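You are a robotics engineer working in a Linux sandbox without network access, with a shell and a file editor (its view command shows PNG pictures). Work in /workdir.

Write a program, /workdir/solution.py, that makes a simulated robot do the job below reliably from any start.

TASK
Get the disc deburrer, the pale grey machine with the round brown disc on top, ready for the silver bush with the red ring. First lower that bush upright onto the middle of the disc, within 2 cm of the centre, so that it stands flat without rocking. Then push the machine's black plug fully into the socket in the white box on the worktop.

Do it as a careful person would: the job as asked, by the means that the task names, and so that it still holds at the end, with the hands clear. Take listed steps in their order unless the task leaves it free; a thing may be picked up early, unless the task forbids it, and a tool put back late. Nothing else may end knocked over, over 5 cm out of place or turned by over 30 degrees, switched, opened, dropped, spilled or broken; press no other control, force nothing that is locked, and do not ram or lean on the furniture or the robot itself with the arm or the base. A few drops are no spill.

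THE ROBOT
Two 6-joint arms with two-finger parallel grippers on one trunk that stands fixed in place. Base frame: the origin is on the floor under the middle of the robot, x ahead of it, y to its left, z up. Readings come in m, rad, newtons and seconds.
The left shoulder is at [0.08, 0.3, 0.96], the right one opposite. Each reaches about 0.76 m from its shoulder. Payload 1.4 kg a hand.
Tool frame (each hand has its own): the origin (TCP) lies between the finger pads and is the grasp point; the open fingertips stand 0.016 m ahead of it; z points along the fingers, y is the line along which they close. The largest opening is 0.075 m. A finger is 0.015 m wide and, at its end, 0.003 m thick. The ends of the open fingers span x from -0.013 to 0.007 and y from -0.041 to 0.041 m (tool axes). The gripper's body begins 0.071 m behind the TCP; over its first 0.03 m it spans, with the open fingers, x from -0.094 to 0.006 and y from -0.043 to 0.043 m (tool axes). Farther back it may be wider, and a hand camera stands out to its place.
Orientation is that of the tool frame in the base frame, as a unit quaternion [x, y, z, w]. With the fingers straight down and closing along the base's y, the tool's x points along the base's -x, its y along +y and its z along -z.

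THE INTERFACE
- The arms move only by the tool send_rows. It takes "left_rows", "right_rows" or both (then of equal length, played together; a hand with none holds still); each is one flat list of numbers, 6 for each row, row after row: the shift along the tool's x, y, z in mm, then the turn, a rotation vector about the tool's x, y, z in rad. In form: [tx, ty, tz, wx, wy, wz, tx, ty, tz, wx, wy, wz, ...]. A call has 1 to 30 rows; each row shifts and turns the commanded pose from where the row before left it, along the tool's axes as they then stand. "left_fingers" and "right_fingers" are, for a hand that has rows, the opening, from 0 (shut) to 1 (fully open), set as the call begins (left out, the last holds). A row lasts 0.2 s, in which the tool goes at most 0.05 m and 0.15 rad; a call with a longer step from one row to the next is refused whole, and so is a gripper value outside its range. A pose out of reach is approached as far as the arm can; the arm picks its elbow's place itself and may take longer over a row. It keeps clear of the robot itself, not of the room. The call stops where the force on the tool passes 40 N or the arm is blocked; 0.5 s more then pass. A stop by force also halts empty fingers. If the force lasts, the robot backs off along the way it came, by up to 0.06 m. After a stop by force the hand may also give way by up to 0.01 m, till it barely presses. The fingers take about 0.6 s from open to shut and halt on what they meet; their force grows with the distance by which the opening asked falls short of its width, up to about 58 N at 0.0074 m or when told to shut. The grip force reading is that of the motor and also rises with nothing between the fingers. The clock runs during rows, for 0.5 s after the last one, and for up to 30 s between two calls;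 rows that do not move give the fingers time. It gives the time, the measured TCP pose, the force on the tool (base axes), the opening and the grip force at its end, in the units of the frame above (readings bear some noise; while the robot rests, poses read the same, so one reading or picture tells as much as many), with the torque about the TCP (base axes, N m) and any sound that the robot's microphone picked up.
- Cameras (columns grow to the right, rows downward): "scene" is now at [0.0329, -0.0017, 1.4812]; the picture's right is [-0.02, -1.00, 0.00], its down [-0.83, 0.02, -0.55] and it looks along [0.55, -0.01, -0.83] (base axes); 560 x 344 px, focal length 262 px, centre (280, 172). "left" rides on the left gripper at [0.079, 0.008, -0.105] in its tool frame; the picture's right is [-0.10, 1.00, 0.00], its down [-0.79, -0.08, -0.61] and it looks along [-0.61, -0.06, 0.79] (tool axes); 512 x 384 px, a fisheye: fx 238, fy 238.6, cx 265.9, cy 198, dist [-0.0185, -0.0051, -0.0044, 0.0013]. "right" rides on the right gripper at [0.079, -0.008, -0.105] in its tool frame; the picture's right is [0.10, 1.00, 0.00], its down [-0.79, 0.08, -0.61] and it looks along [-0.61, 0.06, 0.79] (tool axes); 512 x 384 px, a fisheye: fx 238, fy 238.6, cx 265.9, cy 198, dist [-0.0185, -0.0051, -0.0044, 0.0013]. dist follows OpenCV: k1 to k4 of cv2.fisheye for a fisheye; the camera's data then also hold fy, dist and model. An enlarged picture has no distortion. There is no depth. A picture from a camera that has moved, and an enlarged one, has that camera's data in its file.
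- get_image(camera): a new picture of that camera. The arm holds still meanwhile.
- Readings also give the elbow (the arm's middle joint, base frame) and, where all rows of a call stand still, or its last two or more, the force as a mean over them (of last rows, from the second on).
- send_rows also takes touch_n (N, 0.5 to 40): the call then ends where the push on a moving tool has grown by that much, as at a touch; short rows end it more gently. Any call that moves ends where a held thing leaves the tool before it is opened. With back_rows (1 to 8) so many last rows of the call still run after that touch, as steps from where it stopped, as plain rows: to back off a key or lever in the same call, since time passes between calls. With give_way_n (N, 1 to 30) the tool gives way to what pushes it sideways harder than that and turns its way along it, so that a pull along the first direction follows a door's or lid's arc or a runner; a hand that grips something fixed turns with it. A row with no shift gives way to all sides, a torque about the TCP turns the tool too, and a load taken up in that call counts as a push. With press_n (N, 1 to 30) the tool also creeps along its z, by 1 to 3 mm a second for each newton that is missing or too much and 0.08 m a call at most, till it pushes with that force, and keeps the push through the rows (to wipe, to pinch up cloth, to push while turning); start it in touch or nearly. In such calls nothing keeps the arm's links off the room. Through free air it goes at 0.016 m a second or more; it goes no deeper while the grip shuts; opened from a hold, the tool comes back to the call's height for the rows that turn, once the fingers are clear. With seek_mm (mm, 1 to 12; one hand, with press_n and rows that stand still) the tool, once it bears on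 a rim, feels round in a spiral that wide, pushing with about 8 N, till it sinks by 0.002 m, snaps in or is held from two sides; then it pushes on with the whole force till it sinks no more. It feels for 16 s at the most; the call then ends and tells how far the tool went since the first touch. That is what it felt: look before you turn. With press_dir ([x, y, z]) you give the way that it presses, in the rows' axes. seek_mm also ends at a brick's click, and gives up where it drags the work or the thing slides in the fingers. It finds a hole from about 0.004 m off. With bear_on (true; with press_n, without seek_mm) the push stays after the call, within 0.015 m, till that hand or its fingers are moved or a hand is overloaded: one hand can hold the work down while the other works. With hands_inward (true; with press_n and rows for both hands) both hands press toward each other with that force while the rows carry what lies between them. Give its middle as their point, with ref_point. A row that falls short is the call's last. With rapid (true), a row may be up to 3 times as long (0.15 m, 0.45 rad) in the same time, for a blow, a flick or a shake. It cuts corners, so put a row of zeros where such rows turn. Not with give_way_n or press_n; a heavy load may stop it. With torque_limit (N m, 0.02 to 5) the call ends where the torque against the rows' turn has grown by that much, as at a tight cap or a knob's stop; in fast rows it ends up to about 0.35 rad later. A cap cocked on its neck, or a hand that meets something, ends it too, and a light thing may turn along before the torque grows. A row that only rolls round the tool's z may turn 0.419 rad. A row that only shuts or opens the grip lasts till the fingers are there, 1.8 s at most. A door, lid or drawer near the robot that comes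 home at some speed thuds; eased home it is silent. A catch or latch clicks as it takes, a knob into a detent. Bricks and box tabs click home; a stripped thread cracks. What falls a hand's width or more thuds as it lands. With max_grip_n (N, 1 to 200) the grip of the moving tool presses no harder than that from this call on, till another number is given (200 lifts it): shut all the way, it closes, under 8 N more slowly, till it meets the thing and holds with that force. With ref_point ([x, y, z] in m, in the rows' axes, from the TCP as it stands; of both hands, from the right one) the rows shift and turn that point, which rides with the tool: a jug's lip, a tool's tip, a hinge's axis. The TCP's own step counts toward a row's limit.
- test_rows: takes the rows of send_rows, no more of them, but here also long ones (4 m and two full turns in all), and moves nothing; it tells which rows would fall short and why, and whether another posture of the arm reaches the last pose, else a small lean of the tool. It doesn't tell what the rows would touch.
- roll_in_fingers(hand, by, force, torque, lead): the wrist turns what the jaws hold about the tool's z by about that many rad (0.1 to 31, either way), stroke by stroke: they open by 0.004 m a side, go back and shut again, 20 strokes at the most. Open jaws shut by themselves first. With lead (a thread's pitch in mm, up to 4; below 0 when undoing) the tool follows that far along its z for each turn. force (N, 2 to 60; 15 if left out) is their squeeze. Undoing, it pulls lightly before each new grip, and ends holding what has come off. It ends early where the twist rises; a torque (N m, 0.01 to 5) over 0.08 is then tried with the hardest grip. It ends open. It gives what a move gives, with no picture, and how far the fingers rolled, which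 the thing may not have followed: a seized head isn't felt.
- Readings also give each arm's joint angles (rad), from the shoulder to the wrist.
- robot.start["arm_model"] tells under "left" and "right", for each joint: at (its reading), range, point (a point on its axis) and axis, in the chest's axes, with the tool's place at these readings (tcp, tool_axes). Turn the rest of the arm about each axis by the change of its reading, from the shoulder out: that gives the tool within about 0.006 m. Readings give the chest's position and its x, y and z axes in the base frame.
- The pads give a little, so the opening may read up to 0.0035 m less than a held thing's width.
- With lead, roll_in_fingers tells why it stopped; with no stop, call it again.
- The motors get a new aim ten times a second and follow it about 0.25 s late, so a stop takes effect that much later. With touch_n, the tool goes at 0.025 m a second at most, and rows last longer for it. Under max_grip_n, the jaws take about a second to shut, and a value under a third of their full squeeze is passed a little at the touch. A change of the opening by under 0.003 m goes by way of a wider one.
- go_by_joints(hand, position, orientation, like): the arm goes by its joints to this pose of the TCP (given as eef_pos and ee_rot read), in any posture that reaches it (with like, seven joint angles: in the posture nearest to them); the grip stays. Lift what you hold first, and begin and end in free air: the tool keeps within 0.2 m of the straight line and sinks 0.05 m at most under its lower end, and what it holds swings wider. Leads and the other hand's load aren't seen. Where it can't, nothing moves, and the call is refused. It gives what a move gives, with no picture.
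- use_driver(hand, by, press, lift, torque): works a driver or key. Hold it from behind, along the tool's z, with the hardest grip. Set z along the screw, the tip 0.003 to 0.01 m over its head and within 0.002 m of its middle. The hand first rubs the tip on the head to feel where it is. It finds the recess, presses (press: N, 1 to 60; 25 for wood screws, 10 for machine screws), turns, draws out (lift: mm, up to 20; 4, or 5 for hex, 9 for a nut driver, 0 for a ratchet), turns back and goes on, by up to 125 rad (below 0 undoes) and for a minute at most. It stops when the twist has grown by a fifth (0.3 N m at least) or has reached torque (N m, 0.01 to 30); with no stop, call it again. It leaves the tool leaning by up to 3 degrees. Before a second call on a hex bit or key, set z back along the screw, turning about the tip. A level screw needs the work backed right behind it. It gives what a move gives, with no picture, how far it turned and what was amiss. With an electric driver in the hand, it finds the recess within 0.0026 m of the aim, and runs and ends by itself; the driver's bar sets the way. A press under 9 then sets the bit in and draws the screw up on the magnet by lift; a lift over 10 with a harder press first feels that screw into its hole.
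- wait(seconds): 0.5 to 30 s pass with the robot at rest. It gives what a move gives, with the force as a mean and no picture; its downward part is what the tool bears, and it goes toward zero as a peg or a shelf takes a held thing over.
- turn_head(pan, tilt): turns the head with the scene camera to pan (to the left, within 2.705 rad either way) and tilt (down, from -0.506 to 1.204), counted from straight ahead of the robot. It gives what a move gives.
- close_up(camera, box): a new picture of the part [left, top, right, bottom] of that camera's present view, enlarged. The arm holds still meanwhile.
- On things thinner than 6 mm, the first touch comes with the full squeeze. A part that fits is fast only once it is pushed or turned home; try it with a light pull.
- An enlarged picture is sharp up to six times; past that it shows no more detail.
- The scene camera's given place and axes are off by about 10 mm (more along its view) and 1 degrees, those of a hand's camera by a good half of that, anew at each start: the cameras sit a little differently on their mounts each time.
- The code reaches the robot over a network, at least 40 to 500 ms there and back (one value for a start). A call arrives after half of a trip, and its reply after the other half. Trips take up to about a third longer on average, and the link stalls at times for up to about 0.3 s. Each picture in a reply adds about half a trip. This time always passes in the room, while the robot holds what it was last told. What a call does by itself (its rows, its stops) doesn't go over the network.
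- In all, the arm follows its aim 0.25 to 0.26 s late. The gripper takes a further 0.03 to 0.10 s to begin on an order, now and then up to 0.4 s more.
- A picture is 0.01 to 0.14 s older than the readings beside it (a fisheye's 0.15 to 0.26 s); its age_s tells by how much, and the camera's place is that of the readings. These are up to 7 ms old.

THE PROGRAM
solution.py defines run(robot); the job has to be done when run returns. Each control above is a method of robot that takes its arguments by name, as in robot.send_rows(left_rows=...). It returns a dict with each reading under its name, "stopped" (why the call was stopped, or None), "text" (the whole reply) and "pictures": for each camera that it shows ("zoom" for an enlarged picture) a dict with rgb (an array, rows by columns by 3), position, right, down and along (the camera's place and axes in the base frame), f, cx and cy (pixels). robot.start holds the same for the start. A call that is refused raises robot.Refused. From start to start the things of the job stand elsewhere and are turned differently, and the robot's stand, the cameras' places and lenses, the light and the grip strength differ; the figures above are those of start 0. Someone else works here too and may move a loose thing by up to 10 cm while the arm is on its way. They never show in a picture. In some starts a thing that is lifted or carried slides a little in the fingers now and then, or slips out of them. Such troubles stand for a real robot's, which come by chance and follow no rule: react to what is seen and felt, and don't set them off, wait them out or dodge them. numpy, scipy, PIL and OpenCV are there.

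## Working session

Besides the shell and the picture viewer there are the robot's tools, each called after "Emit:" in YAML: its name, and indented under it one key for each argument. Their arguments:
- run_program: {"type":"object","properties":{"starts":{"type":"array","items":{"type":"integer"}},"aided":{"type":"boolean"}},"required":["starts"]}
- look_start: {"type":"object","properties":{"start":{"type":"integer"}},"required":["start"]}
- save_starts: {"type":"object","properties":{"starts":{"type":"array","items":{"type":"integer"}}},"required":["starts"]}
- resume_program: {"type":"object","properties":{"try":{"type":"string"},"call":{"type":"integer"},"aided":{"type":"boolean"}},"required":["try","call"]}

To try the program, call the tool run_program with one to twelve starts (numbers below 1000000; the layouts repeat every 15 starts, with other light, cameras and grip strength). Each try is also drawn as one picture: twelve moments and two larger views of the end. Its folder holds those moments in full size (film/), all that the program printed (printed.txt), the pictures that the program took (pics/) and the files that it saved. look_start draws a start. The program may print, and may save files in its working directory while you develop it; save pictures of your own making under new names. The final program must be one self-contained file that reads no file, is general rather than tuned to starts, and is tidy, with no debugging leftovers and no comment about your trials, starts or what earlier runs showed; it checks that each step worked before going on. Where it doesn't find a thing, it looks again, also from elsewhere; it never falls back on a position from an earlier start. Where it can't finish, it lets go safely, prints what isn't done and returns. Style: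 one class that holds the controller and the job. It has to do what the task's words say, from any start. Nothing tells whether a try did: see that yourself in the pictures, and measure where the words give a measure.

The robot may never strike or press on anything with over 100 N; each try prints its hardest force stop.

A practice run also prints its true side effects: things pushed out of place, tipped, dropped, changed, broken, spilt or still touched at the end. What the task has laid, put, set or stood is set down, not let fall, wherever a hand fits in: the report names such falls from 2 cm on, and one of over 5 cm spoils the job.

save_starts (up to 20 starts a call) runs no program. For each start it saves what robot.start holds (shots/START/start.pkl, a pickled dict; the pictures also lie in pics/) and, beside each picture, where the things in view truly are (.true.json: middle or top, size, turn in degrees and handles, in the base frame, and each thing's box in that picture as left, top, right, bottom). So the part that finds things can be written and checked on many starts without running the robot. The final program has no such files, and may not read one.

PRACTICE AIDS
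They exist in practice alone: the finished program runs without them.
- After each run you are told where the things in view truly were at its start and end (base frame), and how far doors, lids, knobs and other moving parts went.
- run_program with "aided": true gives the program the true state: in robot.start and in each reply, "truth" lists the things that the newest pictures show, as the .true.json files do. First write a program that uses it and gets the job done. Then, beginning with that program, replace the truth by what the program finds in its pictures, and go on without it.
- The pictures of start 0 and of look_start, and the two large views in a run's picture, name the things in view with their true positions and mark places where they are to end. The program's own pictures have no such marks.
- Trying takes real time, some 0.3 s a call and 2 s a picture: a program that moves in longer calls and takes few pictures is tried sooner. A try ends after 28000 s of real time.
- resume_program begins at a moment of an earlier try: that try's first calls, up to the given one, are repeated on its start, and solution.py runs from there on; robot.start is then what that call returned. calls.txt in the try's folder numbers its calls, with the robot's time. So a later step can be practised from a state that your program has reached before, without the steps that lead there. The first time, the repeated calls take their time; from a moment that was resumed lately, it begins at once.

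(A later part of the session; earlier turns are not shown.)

```bash
cd /workdir/dev; cat -n p6.py
```

```text
     1	
     2	    # ------------------------------------------------------------ seeing the plug
     3	
     4	    def socket_bearings(self, margin=0.012):
     5	        corners = apply(self.socket, grid((-0.042, 0.042), (-0.042, 0.042), [0]))
     6	        cam = self.hand_view("right", corners, margin)
     7	        cam["screens"] += [cuboid(self.plug, PLUG + 0.002), *self.screens("case")]
     8	        socket = self.bearings("right", cam, find_socket, self.socket, 0.45)
     9	        if socket is not None:
    10	            self.white["right"] = plate_colour(cam, socket)
    11	        return socket is not None
    12	
    13	    def plug_views(self, point, span, wide=0.15):
    14	        """Pictures of a point from the right hand and from the head."""
    15	        hand, head, H = self.hand_view("right", point, span), self.head_view(point, wide), self.lever("right", point)[:3]
    16	        hand.update(white=self.white["right"], doubt=H @ self.doubt["right"] @ H.T)
    17	        head.update(white=self.white["scene"], screens=hand_solids(self.where("right"), self.width("right")))
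    18	        for cam in (hand, head):
    19	            cam["screens"] += self.screens("socket", "case")
    20	        return hand, head
    21	
    22	    def plug_in(self, cams, guesses, sigma, trust, least):
    23	        """Take the plug's pose from the best fit to both pictures, and correct the hand's pose by it. Tells whether it shows."""
    24	        found = find_plug(cams, guesses, sigma, self.plug, trust)[0]
    25	        self.tell(found)  # dev
    26	        if found["score"] < 0.5 or found["worth"] < least:
    27	            return False
    28	        self.plug, self.unsure = found["pose"], found["unsure"]
    29	        share = np.linalg.solve(cams[0]["doubt"] + sightline(cams[0], self.plug), found["shifts"][0])
    30	        self.fault["right"] -= self.doubt["right"] @ self.lever("right", at(self.plug))[:3].T @ share
    31	        return True
    32	
    33	    def plug_poses(self, span, step, leans):
    34	        """Poses near the plug's last one: on the worktop with each range of lean, on the socket's box, and in the socket."""
    35	        places, turns = self.surface(at(self.plug), span, step), about(Z, np.arange(0, 180, 15))
    36	        low, plate = places[places[:, 2] < self.table + 0.01], places[np.abs(places[:, 2] - self.socket[2, 3]) < 0.001]
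    37	        groups = [resting(low, leanings(*lean)[:, None] @ turns) for lean in leans]
    38	        return groups + [resting(plate, leanings(*leans[0])[:, None] @ turns), self.seat(np.arange(0, 0.02, 0.002))]
    39	
    40	    def locate_plug(self):
    41	        """Search all that the cord reaches, with the hand aside: from the head, and for the distance from the hand."""
    42	        centre, sigma = at(self.socket) + [0.06, -0.01, 0], spread((0.005, 0.005, 0.002), 8)
    43	        for place, azimuth in (([-0.03, -0.14, 0.11], 60), ([-0.1, -0.14, 0.13], 40), ([-0.05, -0.18, 0.08], 55)):
    44	            self.go("right", self.reachable("right", hand_pose(at(self.socket) + place, azimuth, 45), margin=0.25))
    45	            self.tag = 'aside'  # dev
    46	            if not self.socket_bearings(0.05):
    47	                continue
    48	            self.tag = 'head'  # dev
    49	            head, self.plug = self.plug_views(centre, 0.11, 0.3)[1], pose(centre)
    50	            guesses = sum((plug_guesses(head, poses, 6) for poses in self.plug_poses(0.11, 0.004, [(0, 0), (10, 45), (50, 100)])), [])
    51	            fits = [found for found in find_plug([head], guesses, sigma, self.plug, 0)[:8] if found["score"]]
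    52	            if fits:
    53	                self.tell(fits[0])  # dev
    54	                self.tag = 'head2'  # dev
    55	                cams = self.plug_views(at(fits[0]["pose"]), 0.07, 0.2)
    56	                if self.plug_in(cams, [found["pose"] for found in fits] + deepened(head, cams[0], fits, 0.06), spread(0.005, 8), 0, 12):
    57	                    self.draped = draped_side(cams[1], self.plug)
    58	                    return
    59	        raise RuntimeError("the plug is not to be seen")
    60	
    61	    def plug_at_hand(self, span):
    62	        """Look for the plug near its last place."""
    63	        self.socket_bearings()
    64	        cams, offsets = self.plug_views(at(self.plug), 0.035 + span), np.arange(-0.008, 0.009, 0.002)
    65	        near = moved(self.plug, grid(offsets, offsets) @ cams[0]["pose"][:3, :2].T)
    66	        guesses = sum((plug_guesses(cams[0], poses, 6) for poses in [near] + self.plug_poses(span, 0.004, [(0, 45)])), [])
    67	        return self.plug_in(cams, guesses, spread(0.002, 6), 6, 9)
    68	
    69	    def plug_in_fingers(self):
    70	        """Find how the plug lies in the fingers. It is most apt to have swung between them."""
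    71	        self.plug = self.where("right") @ self.plug_held
    72	        self.socket_bearings()
    73	        here, held = self.where("right"), moved(self.plug_held, -self.plug_held[1, 3] * Y)
    74	        offsets, swings, skews = np.arange(-0.012, 0.013, 0.003), np.radians(np.arange(-30, 31, 10)), np.radians([-14, 0, 14])
    75	        poses = here @ moved(held, grid(offsets, [-0.002, 0.002], offsets)[:, None], grid(skews, swings, skews)).reshape(-1, 4, 4)
    76	        self.plug = here @ self.plug_held
    77	        cams = self.plug_views(at(self.plug) - 0.005 * Z, 0.045)
    78	        if not (self.holds_plug() and self.plug_in(cams, sum((plug_guesses(cam, poses, 8, [0]) for cam in cams), []), spread(0.004, 5), 4, 9)):
    79	            return False
    80	        self.say('held', _mm(twist(self.plug_held, inv(self.where("right")) @ self.plug)), self.width('right'))  # dev
    81	        self.plug_held = inv(self.where("right")) @ self.plug
    82	        return True
    83	
    84	    def pins(self, known=()):
    85	        """Where the plug's pins end, from the middle of the socket, given that they end at zero on the known axes."""
    86	        tips, known = apply(self.plug, -PINS * Z) - at(self.socket), list(known)
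    87	        return tips - self.unsure[:, known] @ inv(self.unsure[np.ix_(known, known)]) @ tips[known]
    88	
    89	    def sunk(self):
    90	        """How deep the pins are in the socket."""
    91	        shift = self.pins((0, 1)) - self.pins()
    92	        agrees = shift @ inv(self.unsure + 0.0012 ** 2 * np.eye(3)) @ shift < 12
    93	        return -self.pins((0, 1))[2] * (agrees and tilt(self.plug) < 18 and abs(self.cord_heading(self.plug)) < 15)
    94	
    95	    # ------------------------------------------------------------ planning a grip on the plug
    96	
    97	    def cord_heading(self, plug):
    98	        """How far a plug is turned from its seat, counted the way that does not wind the cord round it."""
    99	        return (heading(-axes(self.socket).T @ plug[:3, 1]) + 140) % 360 - 140
   100	
   101	    def seat(self, depth=0.0):
   102	        """The plug's pose on the middle of the socket, with the cord leaving to the back and the pins so deep."""
   103	        return self.socket @ pose(np.multiply.outer(PINS - depth, Z), about(Z, 90))
   104	
   105	    def ledges(self):
   106	        """Poses in which the plug can be left for a new grip: its pins hook over the worktop's edge against the cord's pull."""
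   107	        along, spin = grid((0.072, 0.085, 0.098), (168, 180, 192)).T
   108	        return self.socket @ pose(np.outer(along, X) + [0, self.edge - 0.007, PLUG[2] - 0.039], about(Z, spin))
   109	
   110	    def misfit(self, plugs, held, degrees):
   111	        """What speaks against giving a plug that is held like this these poses: how far askew it has to be, and want of room."""
   112	        hands = self.reachable("right", plugs @ inv(held), apply(held, -PINS * Z))
   113	        askew = twist(plugs, hands @ held) / spread(0.005, degrees)
   114	        return (askew ** 2).sum(-1) + self.crowding(hands, breadth(held) + 0.004)
   115	
   116	    def seating(self, held):
   117	        return self.misfit(self.seat(0.004), held, (7, 7, 4))
   118	
   119	    def resting(self, held):
   120	        return self.misfit(self.ledges()[:, None], held, 12)
   121	
   122	    def plan_plug(self, tried):
   123	        """Choose a grip that the hand can take where the plug is, and keep into the socket or else to the worktop's edge.
   124	        The fingers may come a little askew: the plug turns to them as they shut. Gives the hand's pose and its opening."""
   125	        grips, kind, cost = plug_grips(self.draped)
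   126	        use = (self.plug @ grips)[:, 2, 2] < -0.1
   127	        grips, kind, cost = grips[use], kind[use], cost[use]
   128	        lean = np.degrees(np.arctan2(-grips[:, 2, 0], -grips[:, 2, 2]))
   129	        direct = self.seating(inv(grips)) + ((lean - 35) / np.where(lean > 35, 24, 60)) ** 2
   130	        sequel = np.minimum(direct, self.resting(inv(grips)).min(0) + self.detour)
   131	        k, yaw, roll = grid(np.flatnonzero(sequel < sequel.min() + 12), np.arange(-18, 19, 6), np.arange(-15, 16, 5)).T
   132	        swivel, rolled = np.array(GRIPS)[kind[k], :2].T
   133	        later = sequel[k] + (yaw / np.where(swivel % 180 == 0, 18, np.where(swivel % 90 == 0, 12, 1))) ** 2
   134	        later += (roll / np.where((swivel % 90 == 0) & (rolled == 0), 16, 9)) ** 2
   135	        use = np.argsort(later + cost[k])[:30000]
   136	        k, later = k[use], later[use]
   137	        skews = pose(0 * Z, about(Z, yaw[use]) @ turn(np.radians(roll[use])[:, None] * (about(Z, swivel[use]) @ Y)))
   138	        hands = self.plug @ skews @ grips[k]
   139	        for margin, slack in ((0.07, 0.04), (0.25, 0.09)):
   140	            later += (norm(twist(hands, self.reachable("right", hands, margin=margin)), axis=1) / slack) ** 2
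   141	        later += 0.2 * norm(twist(self.where("right"), hands)[:, 3:], axis=1)
   142	        for before in tried:
   143	            later += 0.7 * np.exp(-(norm(twist(before, hands) / spread(0.02, 15), axis=1)) ** 2)
   144	        use = np.argsort(later + cost[k] + np.sqrt(self.crowding(hands, breadth(inv(hands) @ self.plug) + 0.008)))[:300]
   145	        shifts, spare = pose(grid(np.arange(-0.006, 0.007, 0.002), [0], np.arange(-0.004, 0.005, 0.002))), np.arange(0.007, 0.021, 0.003)
   146	        hands, k = hands[use, None] @ shifts, k[use]
   147	        pads = np.array([pad_cost(inv(self.plug) @ hand, GRIPS[n], self.draped) for hand, n in zip(hands, kind[k])])
   148	        openings = np.minimum(breadth(inv(hands) @ self.plug)[..., None] + spare, FULL)
   149	        total = (later[use, None] + pads + (norm(at(shifts), axis=1) / 0.015) ** 2)[..., None] + 2 * np.exp(-spare / 0.005)
   150	        total += self.crowding(hands[:, :, None], openings)
   151	        best = np.unravel_index(total.argmin(), total.shape)
   152	        grip, self.plug_held = hands[best[:2]], inv(grips[k[best[0]]] @ shifts[best[1]])
   153	        slants = np.linspace(0, 0.6, 7)
   154	        ways = unit(Z - grip[:3, 1] * grip[2, 1]) + np.outer(slants, np.cross(Z, grip[:3, 1]))
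   155	        path = moved(grip, np.arange(0.01, 0.07, 0.01)[:, None, None] * ways)
   156	        self.way_in = ways[np.argmin(self.crowding(path, openings[best]).sum(0) + slants)]
   157	        n = k[best[0]]; sk = np.degrees(twist(inv(self.plug_held), inv(self.plug) @ grip)[3:]); self.say('plan e %.0f kind %s lean %.0f yaw %.0f roll %.0f az %.0f open %.0f slant %.1f gap %.1f pads %.1f %s %.1f cost %.2f' % (self.cord_heading(self.plug), GRIPS[kind[n]][:2], lean[n], sk[2], sk[:2] @ (about(Z, GRIPS[kind[n]][0]) @ Y)[:2], (heading(grip[:3, 1]) + 90) % 360 - 180, openings[best] * 1000, norm(self.way_in[:2]), 1000 * clearance(grip, openings[best], self.boxes.values()), pads[best[:2]], 'seat' if direct[n] == sequel[n] else 'ledge', sequel[n], total.min()), _mm(at(inv(self.plug_held))), loud=True)  # dev
   158	        return grip, openings[best]
   159	
   160	    def before(self, grip, way, margin):
   161	        """The pose so far short of a grip on the plug."""
   162	        return self.reachable("right", moved(grip, way * self.way_in), margin=margin)
   163	
   164	    def take_plug(self, tried):
   165	        """Grip and lift the plug. Tells whether the fingers hold it."""
   166	        grip, opening = self.plan_plug(tried)
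   167	        for _ in range(3):
   168	            here, planned, hover = self.where("right"), grip, self.before(grip, 0.05, 0.25)
   169	            above = moved(here, max(0, hover[2, 3] - here[2, 3]) * Z)
   170	            self.go("right", self.reachable("right", above, margin=0.25), hover, opening=opening)
   171	            self.settle("right", hover, (0.003, 0.003, 0.006), 2)
   172	            self.tag = 'hover'  # dev
   173	            if not self.plug_at_hand(0.024):
   174	                return False
   175	            grip, opening = self.plan_plug(tried)
   176	            if norm(twist(planned, grip) / spread(0.02, 20)) < 1:
   177	                break
   178	        tried.append(grip)
   179	        self.fingers("right", opening)
   180	        self.settle("right", self.before(grip, 0.025, 0.18), (0.002, 0.002, 0.004), 3)
   181	        self.plug_stood = self.plug
   182	        self.tag = 'low'  # dev
   183	        if self.plug_at_hand(0.008) and norm(twist(self.plug_stood, self.plug) / spread(0.01, 15)) > 1:
   184	            return False
   185	        grip = moved(grip, at(self.plug) - at(self.plug_stood))
   186	        self.settle("right", self.before(grip, 0.012, 0.1), (0.0015, 0.0015, 0.004), 4)
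   187	        self.settle("right", self.before(grip, 0, 0.05), (0.0015, 0.0015, 0.002), 4)
   188	        self.say('at', _mm(at(self.where("right")) - at(grip)), self.true(), loud=True); self.snap(self.hand_view("right", at(self.plug), 0.05), 'at')  # dev
   189	        if norm(at(self.where("right")) - at(grip)) > 0.006:
   190	            return False
   191	        misfit = self.fingers("right", 0) - breadth(self.plug_held)
   192	        self.say('width %.1f for %.1f' % (1000 * self.width("right"), 1000 * breadth(self.plug_held)), self.true(), loud=True)  # dev
   193	        if not (self.holds_plug() and (abs(misfit) < 0.003 or self.draped)):
   194	            return False
   195	        self.tag = 'lifted'  # dev
   196	        self.go("right", self.before(grip, 0.05, 0.2), speed=0.06)
   197	        self.plug_in_fingers(0.012, 30, 3)
   198	        return self.holds_plug()
   199	
   200	    def holds_plug(self):
   201	        return 0.03 < self.width("right") < 0.061
   202	
   203	    def holding(self, plug):
   204	        """The hand's pose that gives the held plug this pose, or as nearly as the arm can."""
   205	        return self.reachable("right", plug @ inv(self.plug_held), apply(self.plug_held, -PINS * Z), 0.08)
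   206	
   207	    def aloft(self, plug):
   208	        """A pose of the plug above this one, where the cord hangs free of the socket's box and is not yet taut."""
   209	        plug = moved(plug, (self.socket[2, 3] + PINS + 0.035 - plug[2, 3]) * Z)
   210	        cord = apply(plug, -0.033 * Y) - apply(self.machine, CORD_ROOT)
   211	        return moved(plug, -unit(cord) * max(0, norm(cord) - CORD))
   212	
   213	    def seat(self, depth=0.0):
   214	        """The plug's pose on the middle of the socket, with the cord leaving to the back and the pins so deep."""
   215	        return self.socket @ pose(np.multiply.outer(PINS - depth, Z), about(Z, 90))
   216	
   217	    def pins(self, known=()):
   218	        """Where the plug's pins end, from the middle of the socket, given that they end at zero on the known axes."""
   219	        tips, known = apply(self.plug, -PINS * Z) - at(self.socket), list(known)
   220	        return tips - self.unsure[:, known] @ inv(self.unsure[np.ix_(known, known)]) @ tips[known]
   221	
   222	    def sunk(self):
   223	        """How deep the pins are in the socket."""
   224	        shift = self.pins((0, 1)) - self.pins()
   225	        agrees = shift @ inv(self.unsure + 0.001 ** 2 * np.eye(3)) @ shift < 12
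   226	        return -self.pins((0, 1))[2] * (agrees and tilt(self.plug) < 18 and abs(self.cord_heading(self.plug)) < 15)
   227	
   228	    def hold_at(self, goal, within, tries):
   229	        """Bring the held plug's pins to a pose."""
   230	        self.settle("right", self.holding(goal), within, tries, apply(self.plug_held, -PINS * Z))
   231	
   232	    def sight(self, span, degrees):
   233	        self.socket_bearings()
   234	        if not (self.holds_plug() and (self.plug_in_fingers(span, degrees, 5) or self.plug_in_fingers(0.012, 30, 2))):
   235	            return False
   236	        self.plug_across()
   237	        return True
   238	
   239	    def carry_plug(self, goal, way):
   240	        """Take the held plug up, round and across, and down along a way to a little short of a pose."""
   241	        start, end = self.where("right") @ self.plug_held, moved(goal, 0.02 * way)
   242	        share, spin = np.linspace(0, 1, 4), self.cord_heading(goal) - self.cord_heading(start)
   243	        path = pose(at(start) + np.outer(share ** 2, at(goal) + 0.05 * way - at(start)), about(Z, share * spin) @ axes(levelled(start)))
   244	        self.go("right", *[self.holding(self.aloft(P)) for P in path], self.holding(end), speed=0.1)
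   245	        if self.holds_plug():
   246	            self.hold_at(moved(goal, 0.012 * way), (0.003, 0.003, 0.005), 3)
   247	
   248	    def put_plug(self):
   249	        """Put the held plug into the socket, or else back where it stood."""
   250	        cost = self.seating(self.plug_held[None])[0]
   251	        self.say('seating %.2f' % cost, loud=True)  # dev
   252	        if cost < 8:
   253	            self.carry_plug(self.seat(), Z)
   254	            self.tag = 'over'  # dev
   255	            if self.sight(0.006, 20) and self.insert():
   256	                return
   257	        if self.holds_plug():
   258	            self.carry_plug(self.plug_stood, self.way_in)
   259	            self.hold_at(moved(self.plug_stood, 0.002 * Z), (0.004, 0.004, 0.003), 3)
   260	            self.say('stand', self.true(), loud=True)  # dev
   261	
   262	    def push(self, force):
   263	        """Press the held plug down with a little twist to and fro, ease off and look. Tells whether it is still held."""
   264	        self.exert("right", -force, speed=0.05)
   265	        pins = pose(apply(self.read("right") @ self.plug_held, -PINS * Z))
   266	        self.glide("right", pins @ pose(0 * Z, about(Z, np.array([5, -5, 0]))) @ inv(pins) @ self.aim["right"], 0.05)
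   267	        self.ease("right")
   268	        self.tag = 'pushed'  # dev
   269	        seen = self.sight(0.003, 10)
   270	        self.say('pushed', force, _mm(self.pins()), 'sunk %.1f' % (1000 * self.sunk()), self.true(), loud=True)  # dev
   271	        return seen
   272	
   273	    def insert(self):
   274	        """Feel for the holes, each time allowing for where the pins came down before. Tells whether they are in."""
   275	        allowance = 0 * X
   276	        for _ in range(10):
   277	            self.hold_at(moved(self.seat(), allowance + 0.005 * Z), (0.0015, 0.0015, 0.003), 4)
   278	            self.tag = 'aim'  # dev
   279	            if not self.sight(0.003, 10):
   280	                return False
   281	            self.hold_at(moved(self.seat(), allowance + 0.003 * Z), (0.001, 0.001, 0.003), 5)
   282	            self.say('aimed', _mm(apply(self.where('right') @ self.plug_held, -PINS * Z) - at(self.socket)), self.true(), loud=True)  # dev
   283	            self.glide("right", [moved(self.aim["right"], -0.005 * Z)], 0.02)
   284	            if not self.push(10) or 0.0015 < self.sunk() < 0.006 and not self.push(16):
   285	                return False
   286	            if self.sunk() > 0.004:
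   287	                return True
   288	            allowance = np.clip(allowance - 0.7 * self.pins([2]), -0.006, 0.006)
   289	            self.exert("right", 0)
   290	            self.glide("right", [moved(self.aim["right"], 0.006 * Z)], 0.03)
   291	        return False
   292	
   293	    def press_home(self, force):
   294	        """Push on the plug's back with the shut fingertips, gently at first and then briefly with this force."""
   295	        tip, top = np.array([0.005, 0, 0.016]), apply(self.seat(self.sunk()), 0.012 * Z)
   296	        azimuth, lean = grid(np.arange(-20, 41, 5), np.arange(10, 60, 5)).T
   297	        poses = hand_pose(top, azimuth, lean) @ pose(-tip)
   298	        goal = poses[np.argmin(self.strain("right", poses, 0.0) + (lean / 70) ** 2)]
   299	        self.go("right", moved(goal, 0.025 * Z), speed=0.08, opening=0)
   300	        self.settle("right", moved(goal, 0.01 * Z), (0.003, 0.003, 0.005), 2, tip)
   301	        self.socket_bearings()
   302	        self.settle("right", moved(goal, 0.003 * Z), (0.0015, 0.0015, 0.004), 4, tip)
   303	        self.glide("right", [moved(self.aim["right"], -0.006 * Z)], 0.03)
   304	        if self.exert("right", -8) and self.exert("right", -16):
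   305	            self.say('tip', _mm(apply(self.where('right'), tip) - at(self.socket)), self.true(), loud=True)  # dev
   306	            if (np.abs(apply(self.where("right"), tip) - at(self.socket)) < (0.011, 0.011, 0.037)).all():
   307	                self.exert("right", -force, speed=0.24)
   308	            self.say('pressed', self.now['right_ft_force'], _mm(apply(self.where('right'), tip) - at(self.socket)), self.true(), loud=True)  # dev
   309	        self.force["right"] = 0.0
   310	        self.go("right", self.reachable("right", moved(goal, 0.04 * Z)), speed=0.2)
   311	
   312	    def step_back(self):
   313	        """Let go of the plug, rise clear of it and see where it is."""
   314	        self.fingers("right", max(0.06, self.width("right")))
   315	        self.say('open', self.true(), loud=True)  # dev
   316	        self.force["right"], here = 0.0, self.where("right")
   317	        high = moved(here, max(0.01, self.socket[2, 3] + 0.075 - here[2, 3]) * Z)
   318	        view = hand_pose(at(self.socket) + [-0.01, 0, 0.08], 10, 35)
   319	        self.go("right", self.reachable("right", high, margin=0.2), self.reachable("right", view, margin=0.2), speed=0.1)
   320	        self.tag = 'left'  # dev
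   321	        self.plug = self.seat(0.01)
   322	        if not (self.plug_at_hand(0.008) and self.sunk() > 0.002):
   323	            self.plug_from_head()
   324	
   325	    def plug_up(self):
   326	        self.calibrate("right", -1)
   327	        self.plug_from_head()
   328	        tried, forces = [], [42, 38, 32]
   329	        for _ in range(6):
   330	            if self.sunk() > 0.002 and forces:
   331	                self.press_home(forces.pop())
   332	            elif self.take_plug(tried):
   333	                self.put_plug()
   334	            self.step_back()
   335	            self.say('sunk %.1f' % (1000 * self.sunk()), loud=True)  # dev
   336	            if self.sunk() > (0.015 if self.snapped else 0.018):
   337	                self.say('DONE', self.true(), loud=True)  # dev
   338	                return
   339	        raise RuntimeError("the plug is not in its socket")
   340	
   341	    def work(self):
   342	        self.survey()
   343	        self.stand_bush()
   344	        self.park("left")
   345	        self.plug_up()
   346	        self.park("right")
```

```bash
cd /workdir/dev; cat ed.py; cat sm.sh; cat show.py; cat lp.py; cat t_plan.py
```

```text
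def sub(f,a,b):
    s=open(f).read(); assert s.count(a)==1,(f,a,s.count(a)); open(f,'w').write(s.replace(a,b))
def between(f,a,b,new):
    s=open(f).read(); i=s.index(a); j=s.index(b,i) if b else len(s); open(f,'w').write(s[:i]+new+s[j:])
#!/bin/bash
# sm.sh RUN [starts] : loud lines
r=$1; shift; for d in $(if [ $# = 0 ]; then ls -dv /workdir/runs/${r}_start*; else for s in "$@"; do echo /workdir/runs/${r}_start$s; done; fi); do echo "== $(basename $d)"; grep '^\*' $d/lines.txt | sed -E 's/^\* *//; s/ +/ /g; s/\[ /[/g; s/\.0 / /g; s/\. / /g; s/\.\]/]/g; s/stopped in row [0-9]+ \([a-z]+ hand\): //; s/SEND //; s/TRUE/T/; s/^([0-9]+) [0-9.]+ /\1 /; s/ gap .* cost/ cost/; s/ \(hand on something outside\); the c//' | cut -c1-${W:-125}; done
# show.py run_dir [fn substr] [first:last] : tiles the logged fits
exec(open('/workdir/dev/dv.py').read())
import glob
SH=dict(find_socket='socket_outline',find_machine='machine_outline',find_bush='bush_outline',find_plug='plug_outline',find_held_plug='held_outline')
def load(d): return pickle.load(open(glob.glob('/workdir/runs/'+d)[0]+'/log.pkl','rb'))
def camof(L,e):
    c=e['cam']; R=axes(c['pose'])
    cam=camera(dict(rgb=L['pics'][e['pic']],right=R[:,0],down=R[:,1],along=R[:,2],position=at(c['pose']),f=c['f'],cx=c['centre'][0],cy=c['centre'][1])); cam['screens']=[cuboid(*b) if isinstance(b,tuple) else b for b in c['screens']]; return cam
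def picture(L,k,size=360,marks=True):
    rgb=L['pics'][k]; im=gam(rgb,0.7).copy(); txt=''
    for e in L['log']:
        if e['pic']!=k: continue
        o=e['out']; o=o[0][0] if isinstance(o,tuple) else o
        txt=txt or '%d t%.0f %s'%(k,e['t'],e['tag'])
        if o and o['pose'] is not None:
            txt+=' %s%.2f'%(e['fn'][5],o['score'])
            _,uv,_,_,_,w,_=seen_as(camof(L,e),globals()[SH[e['fn']]],o['pose'])
            for q in uv[w>0]*marks: cv2.circle(im,tuple(int(round(x*16)) for x in q),16,(0,255,0) if e['fn'] in('find_socket','find_machine') else (255,0,255),-1,cv2.LINE_AA,4)
    if rgb.shape[0]!=344: im=im[::-1,::-1]
    im=cv2.resize(im,None,fx=size/im.shape[1],fy=size/im.shape[1],interpolation=cv2.INTER_AREA).copy()
    cv2.putText(im,txt,(3,14),0,0.45,(0,0,0),3); cv2.putText(im,txt,(3,14),0,0.45,(255,255,0),1)
    return im
if __name__=='__main__':
    ims=[]; size=int(sys.argv[1])
    for spec in sys.argv[2:]:
        d,_,sel=spec.partition('@'); L=load(d); ks=list(range(len(L['pics'])))
        if sel: ks=eval('ks[%s]'%sel) if ':' in sel else [ks[int(i)] for i in sel.split(',')]
        ims+=[picture(L,k,size) for k in ks]
    tile(ims,max(1,min(len(ims),1300//size)),'/workdir/dev/t.png')
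# lp.py RUN tag,tag : indices of pictures with these tags
exec(open('/workdir/dev/show.py').read().split("if __name__")[0])
ims=[]; size=int(sys.argv[1])
for spec in sys.argv[2:]:
    d,_,sel=spec.partition('@'); L=load(d); tags,_,sl=sel.partition('@')
    ks=sorted({e['pic'] for e in L['log'] if e['tag'] in tags.split(',') and e['fn'] in ('find_plug','snap')})
    if sl: ks=eval('ks[%s]'%sl)
    ims+=[picture(L,k,size,marks=os.environ.get('M','1')=='1') for k in ks]
tile(ims,max(1,min(len(ims),1320//size)),'/workdir/dev/t.png')
exec(open('/workdir/dev/show.py').read().split("if __name__")[0])
exec(open('/workdir/dev/p4.py').read()+open('/workdir/dev/p5.py').read()+open('/workdir/dev/p6.py').read())
def _mm(t): return np.round(t * [1000, 1000, 1000, 57.3, 57.3, 57.3][:len(t)], 1)
Job.tell=lambda *a: None
Job.say=lambda s,*a,**k: print(s.name,*a,flush=True)
lay=[(75,30,-91),(73,-13,-99),(109,7,-55),(94,12,-65),(89,9,-1),(81,-19,141),(95,7,64),(72,-16,-78),(85,-5,137),(103,2,-117),(92,-35,24),(109,26,122),(114,11,6),(106,-4,-87),(87,-32,193)]
def layout(k):
    name=k; hang=k[-1]=='h'; k=int(k.rstrip('h'))
    d={1:'028_start5',5:'028_start5',13:'024_start13',8:'028_start8',10:'033_start10',14:'028_start8',9:'028_start9'}.get(k,'028_start11')
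    job=Job.__new__(Job); job.__dict__.update(load(d)["state"]); job.now=job.last; x,y,e=lay[k]; job.name='%3s'%name
    job.plug=job.socket@pose([x/1000,y/1000,-0.0078],about(Z,90+e)); job.boxes['bush']=(job.machine@pose(0.029*Z),(0.018,0.018,0.029))
    job.draped={8:-1,14:-1,11:1}.get(k,0); job.edge=-0.0525; job.detour=4
    job.boxes.update(table=(job.socket @ pose([0.3, job.edge + 0.4, -0.089]), (0.4, 0.4, 0.05)),beyond=(job.socket @ pose([0.3, job.edge - 0.4, -0.089]), (0.4, 0.3, 0.05)))
    if hang: job.plug=job.socket@pose([0.082,-0.061,-0.040],about(Z,180)@about(X,-25))@pose(0.0103*Z); job.draped=0; job.detour=10
    return job,e
def one(k):
    job,e=layout(k); t=time.time(); job.plan_plug([]); return time.time()-t
if __name__=='__main__':
    from multiprocessing import Pool
    with Pool(2) as p: print('time %.1f'%max(p.map(one,sys.argv[1:] or [str(k) for k in range(15)]+['5h','11h','14h'],1)))
```

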